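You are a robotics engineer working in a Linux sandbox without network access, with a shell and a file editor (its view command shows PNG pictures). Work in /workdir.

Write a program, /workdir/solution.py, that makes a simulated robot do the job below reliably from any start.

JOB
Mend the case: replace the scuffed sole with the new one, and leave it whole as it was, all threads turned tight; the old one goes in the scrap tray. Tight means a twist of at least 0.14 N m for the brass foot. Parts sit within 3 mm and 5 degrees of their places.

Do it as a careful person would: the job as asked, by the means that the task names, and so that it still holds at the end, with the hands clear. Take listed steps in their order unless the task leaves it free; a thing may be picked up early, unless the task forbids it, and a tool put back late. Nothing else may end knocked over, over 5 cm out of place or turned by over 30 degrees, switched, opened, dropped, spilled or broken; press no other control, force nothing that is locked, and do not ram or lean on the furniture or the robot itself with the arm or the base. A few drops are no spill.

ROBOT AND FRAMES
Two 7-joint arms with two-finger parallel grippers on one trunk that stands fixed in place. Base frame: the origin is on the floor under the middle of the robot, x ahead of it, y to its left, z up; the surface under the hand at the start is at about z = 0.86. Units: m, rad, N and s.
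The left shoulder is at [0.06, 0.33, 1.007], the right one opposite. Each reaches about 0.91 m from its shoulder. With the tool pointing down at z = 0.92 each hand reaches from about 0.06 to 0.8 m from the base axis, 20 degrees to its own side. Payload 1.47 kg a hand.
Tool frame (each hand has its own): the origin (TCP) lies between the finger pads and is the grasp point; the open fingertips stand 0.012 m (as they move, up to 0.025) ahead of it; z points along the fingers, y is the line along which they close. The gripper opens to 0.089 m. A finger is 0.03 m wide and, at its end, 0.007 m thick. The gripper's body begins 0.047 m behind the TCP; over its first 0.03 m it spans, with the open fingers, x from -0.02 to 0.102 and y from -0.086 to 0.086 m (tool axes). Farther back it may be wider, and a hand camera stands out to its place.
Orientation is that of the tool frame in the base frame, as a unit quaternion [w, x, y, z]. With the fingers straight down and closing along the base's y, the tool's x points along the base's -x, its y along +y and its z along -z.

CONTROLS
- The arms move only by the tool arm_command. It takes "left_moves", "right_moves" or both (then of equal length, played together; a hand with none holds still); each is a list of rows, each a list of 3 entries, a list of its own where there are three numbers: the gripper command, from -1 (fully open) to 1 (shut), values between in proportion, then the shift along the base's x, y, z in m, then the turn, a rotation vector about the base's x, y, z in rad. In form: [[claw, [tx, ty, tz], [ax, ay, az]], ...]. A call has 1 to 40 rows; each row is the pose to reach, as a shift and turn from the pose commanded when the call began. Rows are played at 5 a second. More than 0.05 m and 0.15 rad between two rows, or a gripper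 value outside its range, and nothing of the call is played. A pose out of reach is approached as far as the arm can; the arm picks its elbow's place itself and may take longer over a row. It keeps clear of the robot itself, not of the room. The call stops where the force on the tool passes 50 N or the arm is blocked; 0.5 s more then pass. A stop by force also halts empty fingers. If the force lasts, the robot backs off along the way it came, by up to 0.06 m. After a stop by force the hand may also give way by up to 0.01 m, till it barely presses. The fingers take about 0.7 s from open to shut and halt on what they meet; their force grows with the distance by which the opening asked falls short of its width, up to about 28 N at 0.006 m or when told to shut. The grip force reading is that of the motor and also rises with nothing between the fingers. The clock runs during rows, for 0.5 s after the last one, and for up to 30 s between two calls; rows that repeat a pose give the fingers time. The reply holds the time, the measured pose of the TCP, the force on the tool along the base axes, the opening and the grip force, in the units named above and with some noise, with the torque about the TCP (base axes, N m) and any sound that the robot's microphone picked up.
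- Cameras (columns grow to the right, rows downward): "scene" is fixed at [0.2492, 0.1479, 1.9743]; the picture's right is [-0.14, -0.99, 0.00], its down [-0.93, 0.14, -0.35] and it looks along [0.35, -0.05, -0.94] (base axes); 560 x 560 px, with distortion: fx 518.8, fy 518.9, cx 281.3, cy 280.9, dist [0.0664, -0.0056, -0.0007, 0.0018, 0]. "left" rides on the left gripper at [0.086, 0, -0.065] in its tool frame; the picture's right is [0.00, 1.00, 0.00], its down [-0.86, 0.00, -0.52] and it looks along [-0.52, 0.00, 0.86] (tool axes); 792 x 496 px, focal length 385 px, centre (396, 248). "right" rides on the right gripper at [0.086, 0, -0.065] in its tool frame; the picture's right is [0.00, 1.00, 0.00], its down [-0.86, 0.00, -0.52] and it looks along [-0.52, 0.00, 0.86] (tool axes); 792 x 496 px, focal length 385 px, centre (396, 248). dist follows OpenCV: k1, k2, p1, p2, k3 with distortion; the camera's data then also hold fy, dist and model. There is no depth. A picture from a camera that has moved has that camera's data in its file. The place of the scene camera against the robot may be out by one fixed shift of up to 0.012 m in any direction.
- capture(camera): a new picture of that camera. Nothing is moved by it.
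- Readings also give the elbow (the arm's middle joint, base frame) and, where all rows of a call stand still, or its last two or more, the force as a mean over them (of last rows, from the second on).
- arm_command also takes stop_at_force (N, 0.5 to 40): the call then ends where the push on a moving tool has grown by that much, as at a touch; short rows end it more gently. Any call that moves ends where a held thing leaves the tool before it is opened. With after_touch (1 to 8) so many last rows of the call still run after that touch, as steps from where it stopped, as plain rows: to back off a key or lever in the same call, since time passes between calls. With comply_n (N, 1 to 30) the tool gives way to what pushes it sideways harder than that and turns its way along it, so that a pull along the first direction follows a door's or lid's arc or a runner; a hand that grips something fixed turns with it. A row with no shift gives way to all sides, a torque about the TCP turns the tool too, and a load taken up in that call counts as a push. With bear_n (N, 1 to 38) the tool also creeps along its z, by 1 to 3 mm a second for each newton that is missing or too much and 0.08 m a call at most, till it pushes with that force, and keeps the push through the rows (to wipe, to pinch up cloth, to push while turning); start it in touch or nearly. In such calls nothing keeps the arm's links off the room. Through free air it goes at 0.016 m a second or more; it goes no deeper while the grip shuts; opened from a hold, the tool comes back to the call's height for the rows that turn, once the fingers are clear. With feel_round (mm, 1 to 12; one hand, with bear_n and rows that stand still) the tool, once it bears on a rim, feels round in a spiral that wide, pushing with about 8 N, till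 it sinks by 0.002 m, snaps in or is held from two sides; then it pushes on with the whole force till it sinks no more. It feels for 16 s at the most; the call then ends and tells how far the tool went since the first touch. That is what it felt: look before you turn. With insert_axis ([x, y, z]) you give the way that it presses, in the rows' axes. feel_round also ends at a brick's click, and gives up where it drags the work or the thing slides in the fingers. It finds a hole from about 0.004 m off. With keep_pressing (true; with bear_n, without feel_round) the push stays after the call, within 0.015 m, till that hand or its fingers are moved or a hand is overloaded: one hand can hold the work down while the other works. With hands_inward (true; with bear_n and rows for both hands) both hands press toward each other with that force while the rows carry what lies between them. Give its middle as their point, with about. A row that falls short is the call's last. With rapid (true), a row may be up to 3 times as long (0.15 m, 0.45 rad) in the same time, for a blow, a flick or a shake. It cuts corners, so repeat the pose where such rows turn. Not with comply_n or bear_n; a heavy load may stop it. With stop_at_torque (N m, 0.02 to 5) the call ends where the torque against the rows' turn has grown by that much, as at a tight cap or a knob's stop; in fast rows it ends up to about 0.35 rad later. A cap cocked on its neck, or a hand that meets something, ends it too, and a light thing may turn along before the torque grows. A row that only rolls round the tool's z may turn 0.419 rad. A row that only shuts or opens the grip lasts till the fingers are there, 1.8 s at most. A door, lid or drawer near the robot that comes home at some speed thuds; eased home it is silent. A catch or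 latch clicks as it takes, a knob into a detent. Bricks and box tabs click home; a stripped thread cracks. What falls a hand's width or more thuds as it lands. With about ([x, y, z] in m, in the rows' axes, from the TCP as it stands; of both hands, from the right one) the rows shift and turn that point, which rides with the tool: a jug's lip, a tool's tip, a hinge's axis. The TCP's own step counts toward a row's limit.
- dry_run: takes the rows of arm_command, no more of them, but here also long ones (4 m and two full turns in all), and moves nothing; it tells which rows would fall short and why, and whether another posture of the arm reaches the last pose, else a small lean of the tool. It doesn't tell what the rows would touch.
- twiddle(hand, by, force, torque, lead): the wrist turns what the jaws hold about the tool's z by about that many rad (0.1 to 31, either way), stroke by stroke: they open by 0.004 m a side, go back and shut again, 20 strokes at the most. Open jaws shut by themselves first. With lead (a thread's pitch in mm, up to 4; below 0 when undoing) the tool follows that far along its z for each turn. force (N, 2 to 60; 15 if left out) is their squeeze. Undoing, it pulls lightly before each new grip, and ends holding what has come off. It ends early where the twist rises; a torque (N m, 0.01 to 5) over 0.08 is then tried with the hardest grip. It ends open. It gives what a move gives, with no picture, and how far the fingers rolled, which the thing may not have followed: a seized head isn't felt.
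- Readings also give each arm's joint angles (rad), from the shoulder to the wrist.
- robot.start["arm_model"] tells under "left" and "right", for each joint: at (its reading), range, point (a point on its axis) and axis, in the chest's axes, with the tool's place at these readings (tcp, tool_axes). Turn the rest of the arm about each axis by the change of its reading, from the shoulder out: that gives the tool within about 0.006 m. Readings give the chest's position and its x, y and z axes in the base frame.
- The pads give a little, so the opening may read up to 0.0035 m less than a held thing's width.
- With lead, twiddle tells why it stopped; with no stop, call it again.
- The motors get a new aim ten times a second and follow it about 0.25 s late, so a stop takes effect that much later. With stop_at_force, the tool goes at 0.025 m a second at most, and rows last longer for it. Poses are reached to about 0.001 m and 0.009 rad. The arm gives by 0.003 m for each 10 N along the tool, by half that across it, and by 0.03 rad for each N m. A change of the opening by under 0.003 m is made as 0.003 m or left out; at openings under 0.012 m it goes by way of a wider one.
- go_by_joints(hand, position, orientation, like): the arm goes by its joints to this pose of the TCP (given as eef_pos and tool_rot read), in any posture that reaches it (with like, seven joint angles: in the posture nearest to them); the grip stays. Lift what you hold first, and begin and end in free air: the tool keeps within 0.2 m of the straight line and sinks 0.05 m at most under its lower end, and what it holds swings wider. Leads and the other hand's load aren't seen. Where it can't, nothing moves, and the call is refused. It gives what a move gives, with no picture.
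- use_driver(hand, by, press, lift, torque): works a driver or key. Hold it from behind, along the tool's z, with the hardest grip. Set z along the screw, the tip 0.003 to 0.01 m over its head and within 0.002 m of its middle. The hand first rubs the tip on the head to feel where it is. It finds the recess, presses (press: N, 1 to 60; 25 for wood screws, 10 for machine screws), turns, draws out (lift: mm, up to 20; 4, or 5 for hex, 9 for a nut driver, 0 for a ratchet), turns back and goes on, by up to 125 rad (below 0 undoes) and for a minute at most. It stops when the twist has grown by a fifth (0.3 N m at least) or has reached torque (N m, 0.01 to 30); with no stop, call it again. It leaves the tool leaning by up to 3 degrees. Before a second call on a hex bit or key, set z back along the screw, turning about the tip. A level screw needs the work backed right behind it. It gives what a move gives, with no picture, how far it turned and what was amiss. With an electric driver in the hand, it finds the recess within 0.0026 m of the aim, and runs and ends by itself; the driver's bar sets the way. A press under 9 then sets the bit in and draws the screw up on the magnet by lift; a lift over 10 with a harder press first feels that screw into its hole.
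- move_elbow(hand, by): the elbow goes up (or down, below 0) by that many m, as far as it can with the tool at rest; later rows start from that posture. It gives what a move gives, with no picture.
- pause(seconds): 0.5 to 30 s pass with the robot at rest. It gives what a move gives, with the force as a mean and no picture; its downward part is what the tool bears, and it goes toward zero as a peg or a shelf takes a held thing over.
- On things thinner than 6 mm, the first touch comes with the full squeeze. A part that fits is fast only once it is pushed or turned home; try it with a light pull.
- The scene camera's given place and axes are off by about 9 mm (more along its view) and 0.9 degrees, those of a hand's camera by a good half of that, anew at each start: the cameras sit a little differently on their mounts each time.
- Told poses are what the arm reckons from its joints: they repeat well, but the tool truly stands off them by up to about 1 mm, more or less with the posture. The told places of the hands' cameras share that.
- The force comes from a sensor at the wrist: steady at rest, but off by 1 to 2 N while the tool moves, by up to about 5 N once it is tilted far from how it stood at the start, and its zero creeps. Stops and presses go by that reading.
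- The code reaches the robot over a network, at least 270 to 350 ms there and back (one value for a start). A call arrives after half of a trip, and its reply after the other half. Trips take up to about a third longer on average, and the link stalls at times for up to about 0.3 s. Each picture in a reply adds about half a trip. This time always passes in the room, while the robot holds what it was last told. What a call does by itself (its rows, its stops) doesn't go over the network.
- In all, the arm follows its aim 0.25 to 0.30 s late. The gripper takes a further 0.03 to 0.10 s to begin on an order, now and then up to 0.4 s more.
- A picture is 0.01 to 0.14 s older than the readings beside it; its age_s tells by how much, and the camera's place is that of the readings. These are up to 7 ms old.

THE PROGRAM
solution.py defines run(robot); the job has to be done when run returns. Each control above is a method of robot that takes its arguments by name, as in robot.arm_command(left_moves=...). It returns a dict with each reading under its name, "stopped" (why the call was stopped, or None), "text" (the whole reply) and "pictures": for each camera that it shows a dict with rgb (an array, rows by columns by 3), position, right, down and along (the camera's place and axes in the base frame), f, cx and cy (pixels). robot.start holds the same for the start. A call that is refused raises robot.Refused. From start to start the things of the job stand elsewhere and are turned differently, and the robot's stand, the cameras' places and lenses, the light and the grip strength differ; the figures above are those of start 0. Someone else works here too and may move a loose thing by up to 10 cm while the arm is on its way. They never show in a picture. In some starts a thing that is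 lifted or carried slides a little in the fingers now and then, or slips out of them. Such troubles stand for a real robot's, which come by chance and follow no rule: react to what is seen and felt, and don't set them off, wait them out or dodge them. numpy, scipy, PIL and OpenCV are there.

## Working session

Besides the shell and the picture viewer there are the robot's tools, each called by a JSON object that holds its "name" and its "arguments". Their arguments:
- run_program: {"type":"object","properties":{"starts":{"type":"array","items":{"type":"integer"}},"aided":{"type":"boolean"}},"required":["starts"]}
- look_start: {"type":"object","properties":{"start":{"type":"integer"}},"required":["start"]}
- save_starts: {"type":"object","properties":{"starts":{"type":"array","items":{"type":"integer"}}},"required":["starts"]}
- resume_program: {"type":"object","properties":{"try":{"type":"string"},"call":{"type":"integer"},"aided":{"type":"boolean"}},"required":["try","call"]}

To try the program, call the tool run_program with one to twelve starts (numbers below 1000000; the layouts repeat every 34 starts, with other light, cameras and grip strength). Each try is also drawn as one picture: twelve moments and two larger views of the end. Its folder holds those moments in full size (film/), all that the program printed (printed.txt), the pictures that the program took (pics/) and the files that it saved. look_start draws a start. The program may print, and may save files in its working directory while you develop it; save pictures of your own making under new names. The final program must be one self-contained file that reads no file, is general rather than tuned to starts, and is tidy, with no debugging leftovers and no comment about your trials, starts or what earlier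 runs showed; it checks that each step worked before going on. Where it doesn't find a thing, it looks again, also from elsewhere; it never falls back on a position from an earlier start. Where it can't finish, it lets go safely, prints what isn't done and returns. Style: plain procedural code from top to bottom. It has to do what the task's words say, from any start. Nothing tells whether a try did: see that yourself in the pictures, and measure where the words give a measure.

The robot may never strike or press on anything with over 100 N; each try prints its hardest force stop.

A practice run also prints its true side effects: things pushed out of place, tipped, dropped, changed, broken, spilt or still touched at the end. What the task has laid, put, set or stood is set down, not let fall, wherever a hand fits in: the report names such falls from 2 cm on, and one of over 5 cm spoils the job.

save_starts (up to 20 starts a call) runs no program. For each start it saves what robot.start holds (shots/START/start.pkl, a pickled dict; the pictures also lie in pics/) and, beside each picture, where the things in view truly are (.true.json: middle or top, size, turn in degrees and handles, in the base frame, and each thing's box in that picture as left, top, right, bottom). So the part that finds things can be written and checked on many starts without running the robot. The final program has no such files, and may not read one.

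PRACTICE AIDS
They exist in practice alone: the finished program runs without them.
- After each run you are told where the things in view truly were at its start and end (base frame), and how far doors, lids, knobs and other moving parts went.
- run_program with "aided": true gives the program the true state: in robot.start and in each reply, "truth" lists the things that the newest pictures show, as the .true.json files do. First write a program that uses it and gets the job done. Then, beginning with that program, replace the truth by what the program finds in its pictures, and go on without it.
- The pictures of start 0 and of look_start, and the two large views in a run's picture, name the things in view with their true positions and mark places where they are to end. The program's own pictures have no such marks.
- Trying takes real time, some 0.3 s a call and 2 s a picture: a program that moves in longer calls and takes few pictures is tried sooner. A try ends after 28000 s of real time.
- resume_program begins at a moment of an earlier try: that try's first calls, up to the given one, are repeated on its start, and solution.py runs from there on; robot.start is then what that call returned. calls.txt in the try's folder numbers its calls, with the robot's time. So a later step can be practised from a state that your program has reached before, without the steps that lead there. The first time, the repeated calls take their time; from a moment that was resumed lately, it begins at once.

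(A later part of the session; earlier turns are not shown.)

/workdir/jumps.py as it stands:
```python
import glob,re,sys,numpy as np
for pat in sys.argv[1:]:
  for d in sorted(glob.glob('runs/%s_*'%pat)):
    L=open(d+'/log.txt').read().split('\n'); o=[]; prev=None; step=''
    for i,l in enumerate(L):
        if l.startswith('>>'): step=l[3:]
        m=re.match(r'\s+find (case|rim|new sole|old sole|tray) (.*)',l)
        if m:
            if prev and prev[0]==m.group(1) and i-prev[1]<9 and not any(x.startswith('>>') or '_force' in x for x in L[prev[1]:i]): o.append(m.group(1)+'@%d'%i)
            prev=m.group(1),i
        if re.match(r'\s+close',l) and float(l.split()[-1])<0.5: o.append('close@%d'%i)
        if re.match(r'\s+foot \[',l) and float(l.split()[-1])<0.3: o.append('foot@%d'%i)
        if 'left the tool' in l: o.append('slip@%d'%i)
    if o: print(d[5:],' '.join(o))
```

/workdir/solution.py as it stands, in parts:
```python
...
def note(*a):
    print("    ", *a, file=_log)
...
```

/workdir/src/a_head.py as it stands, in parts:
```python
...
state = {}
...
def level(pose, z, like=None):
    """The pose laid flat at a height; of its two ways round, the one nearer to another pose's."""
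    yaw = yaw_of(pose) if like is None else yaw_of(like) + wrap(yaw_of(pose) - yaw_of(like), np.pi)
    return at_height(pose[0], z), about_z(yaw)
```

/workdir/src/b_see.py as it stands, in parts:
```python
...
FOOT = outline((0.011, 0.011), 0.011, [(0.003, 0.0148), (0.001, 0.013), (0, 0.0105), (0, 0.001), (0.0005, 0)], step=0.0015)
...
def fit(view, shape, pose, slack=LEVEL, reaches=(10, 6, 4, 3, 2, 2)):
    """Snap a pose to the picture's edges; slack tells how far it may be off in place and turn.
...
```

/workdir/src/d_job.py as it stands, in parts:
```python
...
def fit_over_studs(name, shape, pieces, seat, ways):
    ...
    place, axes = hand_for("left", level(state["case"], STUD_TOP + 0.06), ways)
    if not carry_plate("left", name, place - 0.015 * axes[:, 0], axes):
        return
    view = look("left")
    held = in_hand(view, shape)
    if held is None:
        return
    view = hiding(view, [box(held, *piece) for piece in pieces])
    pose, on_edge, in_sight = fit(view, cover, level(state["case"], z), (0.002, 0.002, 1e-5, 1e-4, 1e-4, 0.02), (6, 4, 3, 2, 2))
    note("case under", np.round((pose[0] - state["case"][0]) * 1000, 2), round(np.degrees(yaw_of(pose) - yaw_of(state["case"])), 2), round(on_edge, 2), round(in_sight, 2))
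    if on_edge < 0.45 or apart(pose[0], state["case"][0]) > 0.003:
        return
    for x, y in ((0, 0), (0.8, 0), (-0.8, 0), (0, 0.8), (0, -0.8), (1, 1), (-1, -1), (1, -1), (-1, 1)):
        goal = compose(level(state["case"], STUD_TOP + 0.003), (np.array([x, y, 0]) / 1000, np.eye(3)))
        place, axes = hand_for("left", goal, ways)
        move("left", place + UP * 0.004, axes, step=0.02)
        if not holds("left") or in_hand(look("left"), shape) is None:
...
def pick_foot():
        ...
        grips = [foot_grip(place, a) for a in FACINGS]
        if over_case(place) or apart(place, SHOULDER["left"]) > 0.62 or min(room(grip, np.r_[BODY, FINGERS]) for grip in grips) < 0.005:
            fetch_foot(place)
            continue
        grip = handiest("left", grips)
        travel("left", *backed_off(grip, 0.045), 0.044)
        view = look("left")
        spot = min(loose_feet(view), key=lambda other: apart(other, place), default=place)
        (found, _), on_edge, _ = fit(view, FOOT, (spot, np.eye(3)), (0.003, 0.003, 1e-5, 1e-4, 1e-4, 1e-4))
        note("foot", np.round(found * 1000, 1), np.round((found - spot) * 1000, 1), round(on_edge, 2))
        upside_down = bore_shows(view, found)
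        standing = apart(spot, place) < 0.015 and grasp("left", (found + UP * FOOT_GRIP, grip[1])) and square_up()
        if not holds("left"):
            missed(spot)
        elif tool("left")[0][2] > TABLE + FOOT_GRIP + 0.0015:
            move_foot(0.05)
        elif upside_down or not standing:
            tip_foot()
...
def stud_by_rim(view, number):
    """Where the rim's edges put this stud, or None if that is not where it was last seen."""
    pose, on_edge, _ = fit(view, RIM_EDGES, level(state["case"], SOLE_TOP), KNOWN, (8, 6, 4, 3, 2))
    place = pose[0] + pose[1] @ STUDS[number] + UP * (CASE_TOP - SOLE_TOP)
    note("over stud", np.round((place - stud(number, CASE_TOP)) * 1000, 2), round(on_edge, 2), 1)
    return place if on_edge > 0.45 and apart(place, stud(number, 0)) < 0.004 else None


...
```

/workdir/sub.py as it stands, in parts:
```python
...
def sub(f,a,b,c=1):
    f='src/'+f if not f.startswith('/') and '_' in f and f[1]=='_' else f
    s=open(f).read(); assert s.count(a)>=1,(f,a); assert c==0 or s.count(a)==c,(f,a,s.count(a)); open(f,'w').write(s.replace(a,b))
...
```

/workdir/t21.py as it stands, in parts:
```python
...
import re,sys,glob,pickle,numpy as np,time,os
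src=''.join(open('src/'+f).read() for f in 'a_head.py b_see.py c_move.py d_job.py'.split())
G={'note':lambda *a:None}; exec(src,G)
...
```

View /workdir/runs/039_start4120/film.png

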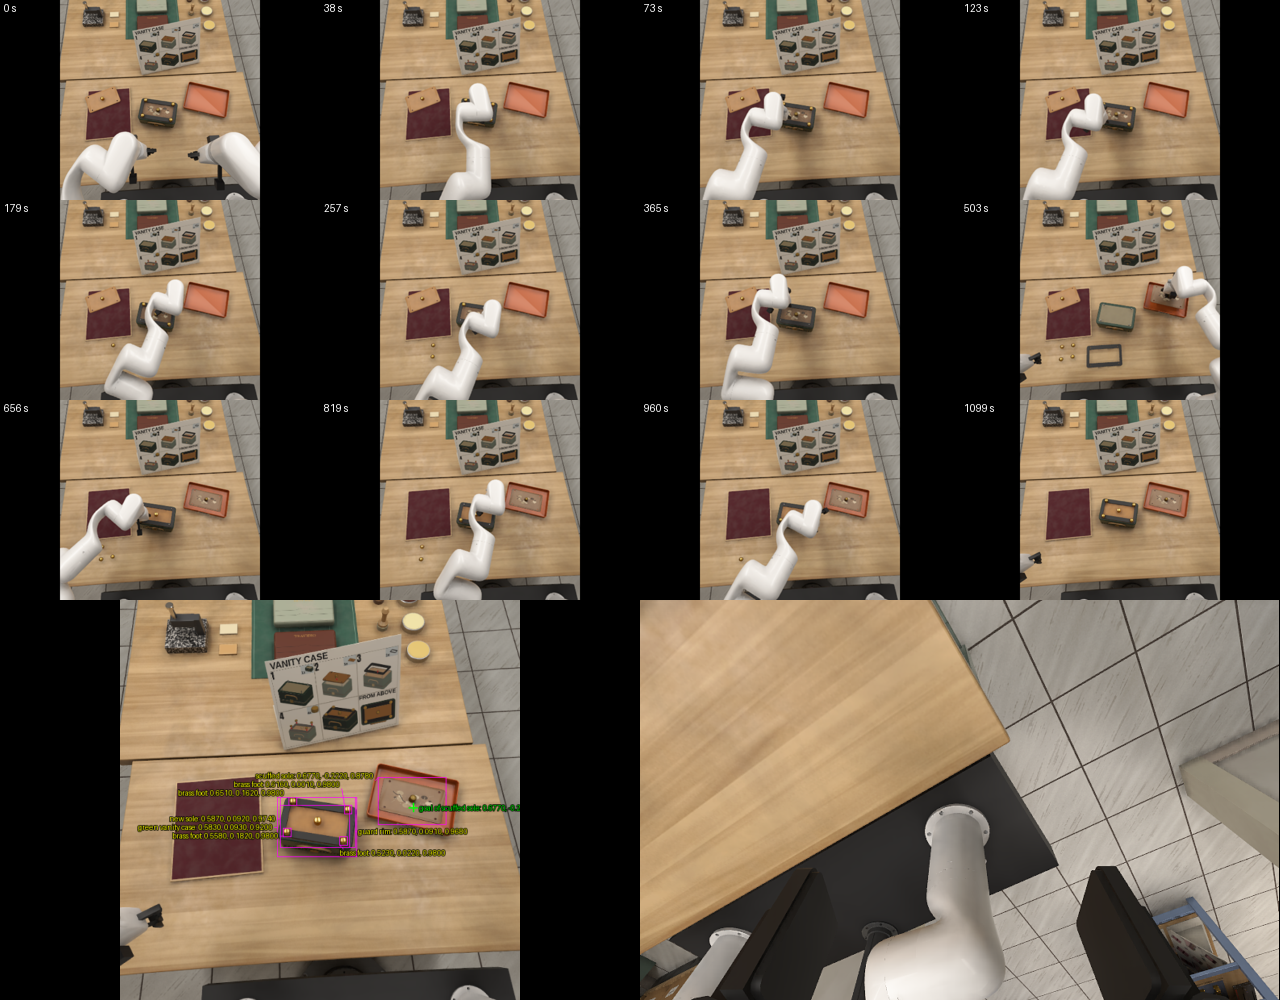

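```bash
cd /workdir && python margins.py 039 2>&1 | cut -c1-200 | tail -20; python jumps.py 039 2>&1 | cut -c1-200 | tail -20
```

```text
bore(neg)                n=57 p10=-0.38 med=-0.25 low: -0.50 039_4102:298, -0.46 039_4094:368, -0.42 039_4120:419, -0.38 039_4096:366
case under               n=24 p10=0.95 med=0.98 low: 0.82 039_4095:294, 0.84 039_4092:296, 0.95 039_4094:294, 0.95 039_4113:294
close new                n=16 p10=0.70 med=0.95 low: 0.14 039_4096:268, 0.61 039_4112:292, 0.78 039_4110:296, 0.83 039_4113:262
close old                n=24 p10=0.82 med=0.93 low: 0.77 039_4092:199, 0.80 039_4102:224, 0.82 039_4110:247, 0.85 039_4113:199
close rim                n=25 p10=0.81 med=0.92 low: 0.45 039_4094:276, 0.70 039_4112:182, 0.82 039_4113:180, 0.83 039_4109:168
find case                n=190 p10=0.92 med=0.95 low: 0.84 039_4112:198, 0.90 039_4102:184, 0.90 039_4113:13, 0.91 039_4092:13
find new                 n=29 p10=0.81 med=0.90 low: 0.55 039_4096:271, 0.68 039_4112:287, 0.83 039_4109:290, 0.84 039_4102:267
find old                 n=37 p10=0.94 med=0.98 low: 0.58 039_4111:313, 0.66 039_4112:225, 0.92 039_4098:221, 0.94 039_4109:242
find rim                 n=26 p10=0.91 med=0.96 low: 0.89 039_4094:303, 0.89 039_4098:296, 0.90 039_4102:291, 0.91 039_4092:305
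find tray                n=24 p10=0.70 med=0.81 low: 0.66 039_4113:231, 0.69 039_4110:242, 0.70 039_4092:231, 0.70 039_4109:219
foot                     n=57 p10=0.95 med=1.00 low: 0.89 039_4110:136, 0.95 039_4092:356, 0.95 039_4095:444, 0.95 039_4096:326
in hand fit_over_studs   n=49 p10=0.85 med=0.95 low: 0.72 039_4111:378, 0.74 039_4109:307, 0.84 039_4095:296, 0.85 039_4098:289
in hand put_down         n=40 p10=0.78 med=0.95 low: 0.42 039_4112:217, 0.74 039_4111:269, 0.76 039_4102:177, 0.78 039_4113:189
over stud start_foot     n=96 p10=0.85 med=0.94 low: 0.74 039_4096:425, 0.75 039_4109:434, 0.77 039_4112:355, 0.79 039_4113:371
over stud unscrew        n=50 p10=0.81 med=0.91 low: 0.75 039_4095:112, 0.79 039_4092:44, 0.79 039_4109:30, 0.79 039_4113:112
stud                     n=96 p10=0.75 med=0.89 low: 0.68 039_4094:427, 0.68 039_4112:397, 0.68 039_4120:385, 0.72 039_4095:413
039_start4094 close@364 rim@371
039_start4096 close@344 new sole@351
039_start4098 slip@420
039_start4102 slip@415
039_start4110 slip@161
039_start4111 slip@172 slip@267 old sole@400 slip@737
039_start4112 slip@597
```

```bash
cd /workdir && cat src/b_see.py; cat lint.py
```

```text
# ---------------------------------------------------------------- shapes
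# A shape is a list of edge points, each with the cross-section of its edge, the way out of the
# material, and whether the material is brighter (1) or darker (-1) than what is seen beyond it.

def outline(half, corner, section, at=(0, 0, 0), hole=False, shade=0, step=0.004):
    """A rounded rectangle or circle; section holds (inset, height) pairs, the top edge first."""
    points, normals = [], []
    for quarter, signs in enumerate(([1, 1], [-1, 1], [-1, -1], [1, -1])):
        centre = np.multiply(signs, np.subtract(half, corner))
        count = 0 if corner < 0.002 else max(4, int(corner * 1.6 / step))
        for angle in (quarter + (np.arange(count) + 0.5) / max(count, 1)) * np.pi / 2:
            normals.append([np.cos(angle), np.sin(angle)])
            points.append(centre + corner * np.array(normals[-1]))
        normal = np.array([-np.sin(quarter * np.pi / 2), np.cos(quarter * np.pi / 2)])
        along = np.array([-normal[1], normal[0]])
        length = -2 * centre @ along
        count = int(length / step + 1e-6)
        for s in (np.arange(count) + 0.5) / max(count, 1):
            normals.append(normal)
            points.append(centre + corner * normal + s * length * along)
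    points = np.pad(points, ((0, 0), (0, 1))) + at
    out = np.pad(normals, ((0, 0), (0, 1))) * (-1 if hole else 1)
    section = np.array((section * 8)[:8])
    cut = points[:, None] - out[:, None] * section[:, :1] + UP * section[:, 1:]
    return {"cut": cut, "out": out, "shade": np.full(len(out), shade)}


def joined(*shapes):
    return {key: np.concatenate([shape[key] for shape in shapes]) for key in shapes[0]}


def circles(radius, section, **options):
    return joined(*[outline((radius, radius), radius, section, at=at, **options) for at in STUDS])


def eased(height, inset):
    return [(inset, height), (inset / 4, height - 0.0005), (0, height - 0.001), (0, 0.001), (inset / 2, 0)]


PANEL = outline((0.0951, 0.0526), 0, [(0, 0)], shade=1)
RIM_EDGES = joined(outline(HALF, 0.012, eased(0.007, 0.0008), shade=-1),
                   outline(WINDOW, 0.004, eased(0.007, 0.0003), hole=True, shade=-1))
RIM = joined(RIM_EDGES, circles(0.0036, [(0, 0.007)], hole=True))
SOLE_EDGES = outline(HALF, 0.012, eased(0.005, 0.0008))
SOLE = joined(SOLE_EDGES, circles(0.0036, [(0, 0.005)], hole=True))
TRAY = outline((0.1335, 0.0935), 0.012, [(0.001, 0.03), (0, 0.028), (0.004, 0)], shade=-1, step=0.008)
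FOOT = outline((0.011, 0.011), 0.011, [(0.003, 0.0148), (0.001, 0.013), (0, 0.0105), (0, 0.001), (0.0005, 0)], step=0.0015)


def stud_end():
    """What shows of a stud above the rim to a camera on its +x side."""
    rings = [outline((0.003, 0.003), 0.003, section, shade=1, step=0.0006) for section in
             [[(0.0006, 0.02), (0, 0.0194)]] + [[(0, z)] for z in np.linspace(0.0145, 0.0185, 6)]]
    keep = [rings[0]["out"][:, 0] < 0] + [abs(ring["out"][:, 0]) < 0.12 for ring in rings[1:]]
    return joined(*[{key: values[kept] for key, values in ring.items()} for ring, kept in zip(rings, keep)])


STUD = stud_end()

# How far a fitted pose may be off, in place (m) and turn (rad).
LEVEL = (0.01, 0.01, 1e-5, 1e-4, 1e-4, 0.1)
KNOWN = (0.001, 0.001, 0.001, 0.01, 0.01, 0.01)
LOOSE = (0.01, 0.01, 0.004, 0.02, 0.02, 0.1)
ASKEW = (0.01, 0.01, 0.015, 0.1, 0.1, 0.1)
IN_HAND = (0.004, 0.004, 0.003, 0.06, 0.06, 0.1)


# ---------------------------------------------------------------- pictures

def make_view(picture, correction, gain, hand_pose, gap):
    """A white-balanced picture with its corrected camera and a mask of what the hand does not hide."""
    axes = np.array([picture["right"], picture["down"], picture["along"]]).T
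    view = {"rgb": cv2.GaussianBlur(np.float32(picture["rgb"] * gain), (0, 0), 0.7),
            "told": (np.array(picture["position"]), axes), "f": picture["f"],
            "centre": np.array([picture["cx"], picture["cy"]]), "tool": hand_pose, "white": 255 * gain}
    view = corrected(view, correction)
    tip = 0.027 - 1.8 * gap ** 2
    clear = np.ones(view["rgb"].shape[:2], np.uint8)
    for side in (-1, 1):
        for outer, end in ((0.010, tip), (0.016, tip - 0.024), (0.028, tip - 0.04)):
            blank(clear, view, box(hand_pose, (-0.017, 0.017), side * (gap / 2 + np.array([-0.002, outer])), (end, -0.045)))
    view["clear"] = clear
    return view


def corrected(view, correction):
    position, axes = view["told"]
    return dict(view, eye=position + axes @ correction[:3], axes=axes @ turn(correction[3:]))


def blank(mask, view, corners):
    hull = cv2.convexHull(np.clip(project(view, corners), -5000, 5000).astype(np.int32))
    cv2.fillConvexPoly(mask, hull, 0)


def project(view, points):
    local = (points - view["eye"]) @ view["axes"]
    return view["centre"] + view["f"] * local[..., :2] / np.maximum(local[..., 2:], 1e-3)


def on_plane(view, pixels, z):
    rays = np.c_[(pixels - view["centre"]) / view["f"], np.ones(len(pixels))] @ view["axes"].T
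    return view["eye"] + rays * (z - view["eye"][2]) / rays[:, 2:]


def sample(image, pixels):
    pixels = np.clip(pixels, -9999, 9999).astype(np.float32)
    if pixels.ndim == 2:
        return sample(image, pixels[None])[0]
    return cv2.remap(image, pixels[..., 0], pixels[..., 1], cv2.INTER_LINEAR)


def plane_grid(centre, half, step, yaw=0.0):
    """Points of a level plane; columns run along its x and rows along its y."""
    x, y = (step * np.arange(-round(h / step), round(h / step) + 1) for h in half)
    return np.stack([*np.meshgrid(x, y), np.zeros((len(y), len(x)))], -1) @ about_z(yaw).T + centre


CELL = 0.005
MAP = plane_grid(np.array([0.5, 0.1, TABLE]), (0.4, 0.7), CELL)


def from_above(view, grid):
    pixels = project(view, grid)
    return sample(view["rgb"], pixels), sample(view["clear"].astype(np.float32), pixels) > 0.99


def colour_at(view, points):
    """The median colour at these points, or None where too few of them are in sight."""
    colours, seen = from_above(view, points[None])
    return np.median(colours[seen], axis=0) + 1 if seen.mean() > 0.25 else None


# ---------------------------------------------------------------- finding shapes

def level_guesses(view, shape, centre, reach):
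    """The likeliest level poses of a shape round a point, by the directions of the picture's edges."""
    top = shape["cut"][:, 0]
    step = 0.003 if reach > 0.2 else 0.002
    size = int(np.linalg.norm(top, axis=1).max() / step) + 2
    span = reach + size * step
    grid = plane_grid(centre + UP * top[0, 2], (span, span), step)
    image, seen = from_above(view, grid)
    image = cv2.GaussianBlur(np.log(image + 12), (0, 0), 0.8)
    image = image - 0.6 * image.mean(-1, keepdims=True)
    slope = cv2.Sobel(image, -1, 1, 0, scale=0.125) + 1j * cv2.Sobel(image, -1, 0, 1, scale=0.125)
    field = (slope ** 2).sum(-1) * cv2.erode(seen.astype(np.uint8), np.ones((7, 7)))
    field = field / (abs(field) + 0.025 ** 2)
    field = cv2.GaussianBlur(np.dstack([field.real, field.imag]).astype(np.float32), (0, 0), 1.0)
    turns = [about_z(yaw) for yaw in np.radians(np.arange(0, 180, 3))]
    scores = []
    for axes in turns:
        cells = np.round(top @ axes.T / step).astype(int) + size
        angles = 2 * heading(axes @ shape["out"].T)
        pattern = np.zeros((2 * size + 1, 2 * size + 1, 2), np.float32)
        np.add.at(pattern, (cells[:, 1], cells[:, 0]), np.c_[np.cos(angles), np.sin(angles)])
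        scores.append(cv2.matchTemplate(field, pattern, cv2.TM_CCORR))
    best, which = np.max(scores, 0), np.argmax(scores, 0)
    poses = []
    for _ in range(4):
        row, column = np.unravel_index(best.argmax(), best.shape)
        poses.append((at_height(grid[row + size, column + size], centre[2]), turns[which[row, column]]))
        cv2.circle(best, (int(column), int(row)), 4, -1e9, -1)
    return poses


def straight_edges(view):
    """The rays to both ends of the picture's longest straight edges."""
    image = np.log(view["rgb"] + 12)
    channels = 90 * image.mean(-1) - 240, 250 * (image[..., 0] - image[..., 2]) - 30
    found = [cv2.createLineSegmentDetector().detect(np.clip(channel, 0, 255).astype(np.uint8))[0] for channel in channels]
    ends = np.concatenate([np.zeros((0, 1, 4))] + [lines for lines in found if lines is not None]).reshape(-1, 2, 2)
    ends = ends[np.argsort(-np.linalg.norm(ends[:, 0] - ends[:, 1], axis=1))]
    rays = np.dstack([(ends - view["centre"]) / view["f"], np.ones((len(ends), 2))]) @ view["axes"].T
    middles = np.clip(ends.mean(1), 0, np.array(view["clear"].shape[::-1]) - 1).astype(int)
    return unit(rays[view["clear"][middles[:, 1], middles[:, 0]] > 0][:60])


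def askew_guesses(view, centre, reach):
    """Poses of a plate at any tilt round a point, each with three straight edges of the picture as its sides."""
    rays = straight_edges(view)
    sheets = unit(np.cross(rays[:, 0], rays[:, 1]))
    a, b, c = np.indices([len(rays)] * 3).reshape(3, -1)
    sides = np.c_[a, b, c][(a < c) & (b != a) & (b != c)]
    along = unit(np.cross(sheets[sides[:, 0]], sheets[sides[:, 2]]))
    normal = unit(np.cross(along, np.cross(along, sheets[sides[:, 1]])))
    normal *= np.sign(normal[:, 2:])
    axes = np.stack([along, np.cross(normal, along), normal], -1)
    ends = np.einsum("nsei,nij->nsej", rays[sides], axes)
    facing = (ends[..., 2] < -0.1).all((1, 2)) & (normal[:, 2] > 0.15)
    axes, ends = axes[facing], ends[facing] / -ends[facing][..., 2:]
    guesses = []
    for half, quarter in ((HALF, np.eye(3)), (HALF[::-1], about_z(np.pi / 2))):
        points = ends * (2 * half[1] / (abs(ends[:, 0, 0, 1] - ends[:, 2, 0, 1]) + 1e-9))[:, None, None, None]
        x = points[:, 1, 0, 0] + half[0] * np.sign(points[:, ::2, :, 0].mean((1, 2)) - points[:, 1, 0, 0])
        middle = np.c_[x, points[:, ::2, 0, 1].mean(1), points[:, 0, 0, 2] - 0.004]
        places = view["eye"] + np.einsum("nij,nj->ni", axes, middle)
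        lowest = places[:, 2] - abs(axes[:, 2, :2]) @ half
        likely = (abs(points - middle[:, None, None])[..., :2] < half + 0.004).all((1, 2, 3))
        likely &= (lowest > TABLE - 0.025) & (lowest < STUD_TOP + 0.015) & (apart(places.T, centre) < reach)
        lengths = np.linalg.norm(points[:, :, 0] - points[:, :, 1], axis=-1)
        guesses += zip(np.sqrt(lengths[likely]).sum(1), places[likely], axes[likely] @ quarter)
    poses = []
    for _, place, axes in sorted(guesses, key=lambda guess: -guess[0]):
        if len(poses) < 60 and all(np.linalg.norm(place - at) + 0.05 * abs(abs(axes.T @ other) - np.eye(3)).max() > 0.012 for at, other in poses):
            poses.append((place, axes))
    return poses


def edges_near(view, shape, pose, reach):
    """For each edge point in sight: its place, the picture's normal there, and the offset to the edge."""
    cut = pose[0] + shape["cut"] @ pose[1].T
    out = shape["out"] @ pose[1].T
    pixels = project(view, cut)
    along = project(view, cut[:, 0] + 1e-4 * np.cross(pose[1][:, 2], out)) - pixels[:, 0]
    along /= np.linalg.norm(along, axis=1, keepdims=True) + 1e-12
    normal = along[:, ::-1] * [1, -1]
    normal *= np.sign(((project(view, cut[:, 0] + 1e-4 * out) - pixels[:, 0]) * normal).sum(1))[:, None]
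    index = np.arange(len(cut))
    outermost = (pixels * normal[:, None]).sum(-1).argmax(1)
    points, pixels = cut[index, outermost], pixels[index, outermost]
    offsets = np.arange(-reach - 2, reach + 2.1, 0.5)
    lines = pixels[:, None] + offsets[:, None] * normal[:, None]
    seen = sample(view["clear"].astype(np.float32), lines) > 0.99
    colours = sum(sample(view["rgb"], lines + s * along[:, None]) for s in (-1.5, 0, 1.5)) / 3
    change = colours[:, 4:] - colours[:, :-4]
    brightness = (colours[:, 4:] + colours[:, :-4]).mean(-1) / 2 + 25
    strength = np.linalg.norm(change, axis=-1) * (seen[:, 4:] & seen[:, :-4])
    strength *= change.mean(-1) * shape["shade"][:, None] <= 0
    offsets = offsets[2:-2]
    peak = (strength[:, 1:-1] >= strength[:, 2:]) & (strength[:, 1:-1] > strength[:, :-2])
    merit = peak * (np.sqrt(strength / brightness) * np.exp(-0.5 * (offsets / reach) ** 2))[:, 1:-1]
    k = merit.argmax(1) + 1
    before, here, after = (strength[index, k + d] for d in (-1, 0, 1))
    offset = offsets[k] + 0.25 * (before - after) / np.minimum(before + after - 2 * here, -1e-6)
    in_sight = seen[:, len(offsets) // 2 - 2:len(offsets) // 2 + 7].all(1)
    found = in_sight & (merit.max(1) > 0) & (here / brightness[index, k] > 0.06)
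    return points, normal, offset, found, in_sight


def fit(view, shape, pose, slack=LEVEL, reaches=(10, 6, 4, 3, 2, 2)):
    """Snap a pose to the picture's edges; slack tells how far it may be off in place and turn.

    Returns the pose, the share of the edge points in sight that lie on an edge, and the share in sight."""
    place, axes = pose
    moved = np.zeros(6)
    for reach in reaches:
        points, normal, offset, found, _ = edges_near(view, shape, (place, axes), reach)
        rate = np.stack([((project(view, points + 1e-5 * e) - project(view, points)) * normal).sum(1) / 1e-5
                         for e in np.eye(3)], 1)
        rate = np.c_[rate, np.cross(points - place, rate)][found]
        step = np.zeros(6)
        for scale in (0.5, 0.3, 0.2, 0.15):
            weight = 0.25 / (1 + ((offset[found] - rate @ step) / max(0.5, scale * reach)) ** 2) ** 1.5
            prior = 1 / np.square(slack)
            step = np.linalg.solve(rate.T @ (rate * weight[:, None]) + np.diag(prior),
                                   rate.T @ (weight * offset[found]) - prior * moved)
        moved += step
        place, axes = place + step[:3], turn(step[3:]) @ axes
    _, _, offset, found, in_sight = edges_near(view, shape, (place, axes), 3)
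    return (place, axes), (found & (abs(offset) < 1.3)).sum() / max(in_sight.sum(), 1), in_sight.mean()


def score_of(result):
    return result[1]


def best_fit(view, shape, guesses, slack, accept):
    """The best acceptable pose that these guesses snap to, and its score; or (None, 0)."""
    best = None, 0
    for guess in guesses:
        pose, on_edge, in_sight = fit(view, shape, guess, slack, (14, 10, 8, 6, 4, 3, 2, 2))
        if on_edge > 0.55 and in_sight > 0.45 and on_edge * in_sight > best[1] and accept(view, pose):
            best = pose, on_edge * in_sight
    return best


def locate(view, shape, centre, reach, accept):
    """The pose of a shape that lies level near a point, and its score."""
    return best_fit(view, shape, level_guesses(view, shape, centre, reach), LOOSE, accept)


def stud_near(view, place):
    """Where the stud that should stand at this place on the case truly is, as far as the picture tells."""
    axes = about_z(heading(view["eye"] - place))
    fits = [fit(view, STUD, (place + [x, y, 0], axes), (0.001, 0.001, 1e-5, 1e-4, 1e-4, 1e-4), (5, 4, 3, 2, 2))
            for x in (0, -0.0014, 0.0014) for y in (0, -0.0014, 0.0014)]
    (found, _), on_edge, in_sight = max(fits, key=lambda result: result[1] * result[2])
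    note("stud", np.round((found - place)[:2] * 1000, 2), round(on_edge, 2), round(in_sight, 2))
    return found if on_edge * in_sight > 0.55 else place


def table_colour(view):
    """The colour of the bare table in this picture."""
    image, seen = from_above(view, plane_grid(np.array([0.55, 0.1, TABLE]), (0.25, 0.55), 0.005))
    colours = image[seen] + 1
    woody = (colours[:, 0] > 1.2 * colours[:, 2]) & (colours[:, 0] < 1.55 * colours[:, 1]) & (colours[:, 1] > 60)
    return np.median(colours[woody], axis=0) if woody.sum() > 30 else None


def patch(pose, xs, ys, z):
    return pose[0] + np.array([[x, y, z] for x in xs for y in ys]) @ pose[1].T


def is_rim(view, pose):
    """Black or grey bars, darker than what shows between them, unless the rim leans on the dark case."""
    bars = colour_at(view, patch(pose, np.linspace(-0.06, 0.06, 9), (-BAR, BAR), 0.007))
    window = WOOD if tilt_of(pose) > 0.3 else colour_at(view, patch(pose, np.linspace(-0.07, 0.07, 9), (-0.02, 0, 0.02), 0))
    return bars is not None and window is not None and bars[0] < min(0.75 * window[0], max(1.5 * bars[2], 85))


def is_sole(view, pose):
    """A brown plate whose middle, where it is in sight, has a knob."""
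    plain = colour_at(view, patch(pose, np.linspace(-0.06, 0.06, 9), (-BAR, BAR), 0.005))
    if plain is None or not 1.3 * plain[2] < plain[0] < 1.9 * plain[1]:
        return False
    around = np.linspace(-0.007, 0.007, 5)
    knob, seen = from_above(view, box(pose, around, around, (0.012, 0.02))[None])
    _, green, blue = knob[seen].T
    return seen.mean() < 0.5 or ((blue < 0.7 * plain[2]) & (green > 1.45 * blue)).mean() > 0.2


def is_panel(view, pose):
    """The case's bare underside, with a green edge round it."""
    edge = colour_at(view, patch(pose, np.linspace(-0.08, 0.08, 9), (-0.057, 0.057), 0))
    return edge is not None and edge[1] > edge[0]


def is_loose_sole(view, pose):
    """A sole whose holes show dark."""
    around = np.linspace(-0.001, 0.001, 3)
    holes = [[colour_at(view, patch(pose, x + size * around, y + size * around, 0.005)) for size in (1, 7)]
             for x, y, _ in STUDS]
    dark = [hole.sum() < 0.85 * ring.sum() for hole, ring in holes if hole is not None and ring is not None]
    return is_sole(view, pose) and sum(dark) >= max(2, len(dark) - 1)


def is_tray(view, pose):
    wall = colour_at(view, patch(pose, np.linspace(-0.1, 0.1, 9), (-0.085, 0.085), 0.02))
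    return wall is not None and wall[0] > 1.6 * wall[1]


def hiding(view, pieces):
    """The view without what lies behind these convex pieces."""
    clear = view["clear"].copy()
    for piece in pieces:
        blank(clear, view, piece)
    return dict(view, clear=clear)


def box(pose, xs, ys, zs):
    return np.concatenate([patch(pose, xs, ys, z) for z in zs])


def brass_spots(view, centre, half, yaw=0.0):
    """Where brass things of a foot's size are on a level plane, the clearest first."""
    grid = plane_grid(centre, half, 0.001, yaw)
    image, seen = from_above(view, grid)
    ratio = (image + 4) / WOOD
    brass = seen & (ratio[..., 2] < 0.66 * ratio[..., 1]) & (ratio[..., 1] > 0.68 * ratio[..., 0])
    discs = [cv2.getStructuringElement(cv2.MORPH_ELLIPSE, (size, size)) for size in (2, 17, 21)]
    brass = cv2.morphologyEx(brass.astype(np.uint8), cv2.MORPH_OPEN, discs[0])
    # Where brass mirrors a lamp it loses its colour.
    glint = (ratio[..., 1] > 1.05) & (cv2.morphologyEx(brass, cv2.MORPH_CLOSE, discs[1]) > 0)
    glint |= ((image / view["white"])[..., :2] > [0.93, 0.8]).all(-1) & (ratio[..., 1] > 1.25) & (cv2.dilate(brass, discs[2]) > 0)
    brass = (brass | glint & seen).astype(np.float32)
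    share = cv2.filter2D(brass, -1, discs[2] / discs[2].sum(), borderType=cv2.BORDER_CONSTANT)
    wider = cv2.boxFilter(brass, -1, (45, 45), borderType=cv2.BORDER_CONSTANT)
    share = cv2.GaussianBlur(share, (0, 0), 2) * (wider < 0.55)
    spots = []
    while share.max() > 0.36 and len(spots) < 8:
        row, column = np.unravel_index(share.argmax(), share.shape)
        spots.append(grid[row, column])
        cv2.circle(share, (int(column), int(row)), 20, 0, -1)
    return spots


def bore_shows(view, place):
    """Whether the foot that stands at this place has its threaded hole on top."""
    bore = outline((0.003, 0.003), 0.003, [(0, 0.016)], hole=True, shade=1, step=0.0008)
    fits = [fit(view, bore, (place + [x, y, 0], np.eye(3)), (0.001, 0.001, 1e-5, 1e-4, 1e-4, 1e-4), (5, 4, 3, 2, 2))
            for x in (0, -0.0014, 0.0014) for y in (0, -0.0014, 0.0014)]
    note("bore", round(max(on_edge for _, on_edge, _ in fits), 2))
    return max(on_edge for _, on_edge, _ in fits) > 0.85


def bare_table(views):
    """Which points of the map most pictures show as bare table."""
    votes = np.zeros(MAP.shape[:2])
    for view in views:
        image, seen = from_above(view, MAP)
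        wood = table_colour(view)
        if wood is not None:
            ratio = np.log((image + 1) / wood)
            alike = (abs(np.diff(ratio)) < [0.11, 0.19]).all(-1) & (abs(ratio.mean(-1) + 0.05) < 0.6)
            sheen = (ratio > [-0.03, 0.03, 0.03]).all(-1)
            votes += seen * ((alike | sheen) * 2 - 1)
    _, parts = cv2.connectedComponents(cv2.medianBlur((votes > 0).astype(np.uint8), 5), connectivity=4)
    return (parts == 1 + np.bincount(parts.ravel(), minlength=2)[1:].argmax()).astype(np.uint8)


def scuff_correction(views, pose):
    """How the camera sits on its mount, from where the views agree on the old sole's scuff marks."""
    step, size, top = 0.0004, 16, pose[0][2] + 0.005
    grid = plane_grid(at_height(pose[0], top), (0.115, 0.07), step, yaw_of(pose))
    local = abs((grid - pose[0]) @ pose[1])
    inside = ((local[..., 0] < 0.07) & (local[..., 0] > 0.021) & (local[..., 1] < 0.028)).astype(np.uint8)
    correction = np.zeros(6)
    for reach in (55, 8, 4):
        views = [corrected(view, correction) for view in views]
        images = [cv2.GaussianBlur(from_above(view, grid)[0].mean(-1), (0, 0), 0.8) for view in views]
        marks = cv2.goodFeaturesToTrack(images[0], 60, 0.02, 8, mask=inside, blockSize=9)
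        sightings = []
        for mark, (x, y) in enumerate([] if marks is None else marks.reshape(-1, 2).astype(int)):
            template = images[0][y - size:y + size + 1, x - size:x + size + 1]
            for number, image in enumerate(images):
                wide = size + reach
                match = cv2.matchTemplate(image[y - wide:y + wide + 1, x - wide:x + wide + 1], template,
                                          cv2.TM_CCOEFF_NORMED)
                row, column = np.unravel_index(match.argmax(), match.shape)
                if match[row, column] > 0.8 and 0 < min(row, column) and max(row, column) < 2 * reach:
                    moved = [index - reach + 0.5 * (a - c) / min(a + c - 2 * b, -1e-6) for index, (a, b, c) in
                             ((column, match[row, column - 1:column + 2]), (row, match[row - 1:row + 2, column]))]
                    point = grid[y, x] + step * pose[1][:, :2] @ moved
                    sightings.append((mark, number, *project(views[number], point)))
        if len(sightings) < 10 * len(views):
            return None
        sightings = np.array(sightings)
        mark, number = sightings[:, :2].astype(int).T

        def disagreement(trial):
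            points = np.zeros((len(sightings), 3))
            for n, view in enumerate(views):
                points[number == n] = on_plane(corrected(view, trial), sightings[number == n, 2:], top)
            means = np.stack([np.bincount(mark, p) / np.maximum(np.bincount(mark), 1) for p in points.T], 1)
            return np.r_[(points - means[mark])[:, :2].ravel() / 0.0003, trial[:3] / 0.005, trial[3:] / 0.01]

        result = least_squares(disagreement, correction, loss="cauchy", x_scale=0.001)
        correction = result.x
    agreed = np.bincount(number, abs(result.fun[:-6]).reshape(-1, 2).max(1) < 2, len(views))
    return correction if agreed.min() >= 5 else None


import ast,sys,builtins,re
src=open(sys.argv[1] if len(sys.argv)>1 else 'solution.py').read(); t=ast.parse(src)
top=set(dir(builtins))
for n in t.body:
    if isinstance(n,(ast.FunctionDef,ast.ClassDef)): top.add(n.name)
    else:
        for m in ast.walk(n):
            if isinstance(m,ast.Name) and isinstance(m.ctx,ast.Store): top.add(m.id)
            if isinstance(m,ast.alias): top.add(m.asname or m.name)
for n in t.body:
    if isinstance(n,ast.FunctionDef):
        loc=set()
        for m in ast.walk(n):
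            if isinstance(m,ast.Name) and isinstance(m.ctx,ast.Store): loc.add(m.id)
            if isinstance(m,ast.arg): loc.add(m.arg)
            if isinstance(m,ast.FunctionDef): loc.add(m.name)
            if isinstance(m,ast.alias): loc.add(m.asname or m.name)
            if isinstance(m,ast.ExceptHandler) and m.name: loc.add(m.name)
        used={m.id for m in ast.walk(n) if isinstance(m,ast.Name) and isinstance(m.ctx,ast.Load)}
        for u in used-loc-top: print('undefined',u,'in',n.name)
        for u in loc-used-{'_',n.name}: print('unused local',u,'in',n.name)
        for u in (loc&top)-set(dir(builtins))-{n.name,'_'}: print('shadows',u,'in',n.name)
for u in top-set(dir(builtins)):
    if len(re.findall(r'\b%s\b'%u,src))<2: print('unused',u)
```

```bash
cd /workdir && cat sub.py | head -20 && python - <<'E'
from sub import *
sub('d_job.py','pose, on_edge, in_sight = fit(view, cover, level(state["case"], z), (0.002, 0.002, 1e-5, 1e-4, 1e-4, 0.02), (6, 4, 3, 2, 2))','pose, on_edge, _ = fit(view, cover, level(state["case"], z), (0.002, 0.002, 1e-5, 1e-4, 1e-4, 0.02), (6, 4, 3, 2, 2))')
sub('d_job.py',', round(on_edge, 2), round(in_sight, 2))\n    if on_edge < 0.45 or',', round(on_edge, 2), 1)\n    if on_edge < 0.45 or')
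sub('d_job.py','(found, _), on_edge, _ = fit(view, FOOT,','(found, _), _, _ = fit(view, FOOT,')
sub('d_job.py','np.round((found - spot) * 1000, 1), round(on_edge, 2))','np.round((found - spot) * 1000, 1), 1)')
E
cat > final.sh <<'E'
cd /workdir && cat src/a_head.py src/b_see.py src/c_move.py src/d_job.py | grep -v '^ *note(' > solution.py && python -c "import solution" && python lint.py
E
sh final.sh; wc -l solution.py; awk 'length>130' solution.py | wc -l; awk 'length>120' solution.py | wc -l; grep -n "#" solution.py | cut -c1-150
```

```text
import re
def sub(f,a,b,c=1):
    f='src/'+f if not f.startswith('/') and '_' in f and f[1]=='_' else f
    s=open(f).read(); assert s.count(a)>=1,(f,a); assert c==0 or s.count(a)==c,(f,a,s.count(a)); open(f,'w').write(s.replace(a,b))
def func(f,name,new):
    f='src/'+f; s=open(f).read(); m=re.search(r'^def %s\(.*?(?=^\S|\Z)'%name,s,re.S|re.M); assert m,name
    tail=m.group(0)[len(m.group(0).rstrip('\n')):]
    open(f,'w').write(s[:m.start()]+(new.strip('\n')+tail if new else '')+s[m.end():])
1690 solution.py
2
28
10:# Sizes of the parts, in metres.
89:# ---------------------------------------------------------------- shapes
90:# A shape is a list of edge points, each with the cross-section of its edge, the way out of the
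91:# material, and whether the material is brighter (1) or darker (-1) than what is seen beyond it.
148:# How far a fitted pose may be off, in place (m) and turn (rad).
156:# ---------------------------------------------------------------- pictures
222:# ---------------------------------------------------------------- finding shapes
450:    # Where brass mirrors a lamp it loses its colour.
530:# ---------------------------------------------------------------- moving
531:# A hand "faces" the way that its camera stands out; its roll is mid-range facing away from the shoulder.
599:    # Rows count from the commanded pose, which the readings only scatter round.
707:# ---------------------------------------------------------------- knowing where things are
879:# ---------------------------------------------------------------- room on the table
999:# ---------------------------------------------------------------- picking up and putting down
1208:# ---------------------------------------------------------------- loose feet
1211:LYING = 0.0175  # an opening under this holds a foot end to end
1397:# ---------------------------------------------------------------- the threads
1401:THREAD = 19.0  # the turn from the start of the thread to tight
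1452:            # A foot that has dropped onto the start of its thread only turns out after it has been turned in.
1508:# ---------------------------------------------------------------- the steps of the job
```

```bash
cd /workdir && grep -h twiddle runs/039_*/log.txt | sed -E 's/.*j=[-0-9.,]+ //; s/[0-9]+\.[0-9]+/N/g' | cut -c1-260 | sort | uniq -c; grep -h twiddle runs/039_start4120/log.txt | head -2 | cut -c1-500; grep -h -o -i -E "crack[a-z]*|thud[a-z]*|sound[^|]*" runs/039_*/log.txt | sort | uniq -c; awk 'length>120 {print NR": "$0}' solution.py
```

```text
     37 the twist at the wrist rose to the torque asked for fingers rolled: N|strokes: 2
      4 the twist at the wrist rose to the torque asked for fingers rolled: N|strokes: 3
      6 the twist at the wrist rose to the torque asked for fingers rolled: N|strokes: 4
      1 the twist at the wrist rose to the torque asked for fingers rolled: N|strokes: 5
#347 t=699.6 l twiddle {'by': 6, 'force': 30, 'torque': 0.2, 'lead': 1.0} -> p=[ 535.6  198.3 1000.4] f=-79.86 l=0.23 F=[-0.3, -0.5, -0.4] T=[0.07, -0.06, 0.0] gap=0.0323 gf=0 j=2.1,-0.2,-1.7,1.9,-0.3,1.2,-0.9 the twist at the wrist rose to the torque asked for fingers rolled: 0.017|strokes: 2
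#410 t=837.2 l twiddle {'by': 6, 'force': 30, 'torque': 0.2, 'lead': 1.0} -> p=[593.8  15.8 997.2] f=-52.31 l=0.11 F=[-0.2, -0.8, 0.2] T=[0.11, -0.04, 0.0] gap=0.0323 gf=0 j=0.7,0.5,-0.3,1.2,0.2,1.4,-0.5 the twist at the wrist rose to the torque asked for fingers rolled: 0.017|strokes: 2
135: FOOT = outline((0.011, 0.011), 0.011, [(0.003, 0.0148), (0.001, 0.013), (0, 0.0105), (0, 0.001), (0.0005, 0)], step=0.0015)
169:             blank(clear, view, box(hand_pose, (-0.017, 0.017), side * (gap / 2 + np.array([-0.002, outer])), (end, -0.045)))
259:     found = [cv2.createLineSegmentDetector().detect(np.clip(channel, 0, 255).astype(np.uint8))[0] for channel in channels]
293:         if len(poses) < 60 and all(np.linalg.norm(place - at) + 0.05 * abs(abs(axes.T @ other) - np.eye(3)).max() > 0.012 for at, other in poses):
395:     window = WOOD if tilt_of(pose) > 0.3 else colour_at(view, patch(pose, np.linspace(-0.07, 0.07, 9), (-0.02, 0, 0.02), 0))
452:     glint |= ((image / view["white"])[..., :2] > [0.93, 0.8]).all(-1) & (ratio[..., 1] > 1.25) & (cv2.dilate(brass, discs[2]) > 0)
602:     share = 1 if reply["stopped"] or "bear_n" in options or np.linalg.norm(off) > 0.004 or np.linalg.norm(twist) > 0.04 else 0.2
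608:     """Go straight to a pose, turning the way round that the wrist's roll allows; reshape may alter the poses on the way."""
616:     count = int(max(np.linalg.norm(place - here) / step, (abs(swing) + np.linalg.norm(new_lean - lean)) / turn_step)) + 1
684:         reply = play(hand, [(way / way[2] * (height - start), (0, 0, 0)) for height in heights[:40]], stop_at_force=force)
736:             found[name] = max(found[name], locate(views[-1], shape, np.array([0.58, 0.12, z]), 0.55, accept), key=score_of)
758:             facing = heading(guess[1][:, 2]) if tilt_of(guess) > 0.5 else facing_out(hand, place, yaw_of(guess) + np.pi / 2)
769:                 found = max(found, locate(view, shape, at_height(place, z), 0.13 if guess else 0.25, accept), key=score_of)
774:         again = pose and guess and apart(pose[0], guess[0]) < 0.03 and abs(wrap(yaw_of(pose) - yaw_of(guess), np.pi)) < 0.3
836:     high = [at_height(spot, RIM_TOP + 0.002 if distance_to(state["case"], WINDOW - 0.006, spot) else SOLE_TOP) for spot in high]
851:     lookouts = two_views(last) + [at for ats in (round_case, wider) for at in sorted(ats, key=lambda at: apart(at[0], last))]
937:     """Where the case has to stand for all its feet to be in reach of the upright left hand, or to leave room round a place."""
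973:     posts += [(stud(n, RIM_TOP + 0.016), 0.011) if n in state["capped"] else (stud(n, STUD_TOP), 0.003) for n in range(4)]
1112:     changes = [turn(view["tool"][1] @ [0, tilt, angle]) for angle in (0, 0.1, -0.1, 0.25, -0.25) for tilt in (0, 0.1, -0.1)]
1190:     pose, on_edge, _ = fit(view, cover, level(state["case"], z), (0.002, 0.002, 1e-5, 1e-4, 1e-4, 0.02), (6, 4, 3, 2, 2))
1215:     """The pose whose fingertips stand round a foot; lean raises the camera's side, and the foot lies ahead to that side."""
1234:     """Carry the held foot slowly and low, since one that falls far can roll off the table; tells whether it is still held."""
1287:         cost = (awkwardness("left", grip) + 300 * max(0.01 - room(grip, FINGERS), 0) + 800 * max(0.008 - room(grip, BODY), 0)
1296:     """Bring a foot out of a cramped place to an open one; if it is hard to get at, draw the case away from it meanwhile."""
1364:         if over_case(place) or apart(place, SHOULDER["left"]) > 0.62 or min(room(grip, np.r_[BODY, FINGERS]) for grip in grips) < 0.005:
1486:     for radius, angle in [(0, 0)] + [(0.001, a * np.pi / 2) for a in (0, 2, 1, 3)] + [(0.002, a * np.pi / 3) for a in range(6)]:
1595:     return abs(corners[:, 2] - seat).max() < 0.006 and distance_to(state["case"], np.array([0.1, 0.06]), corners).max() < 0.006
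1607:         if pick_sole("left", "new sole") and flat and state["grip"][1][2, 2] < -0.97 and abs(state["grip"][1][0, 0]) < 0.3:
```

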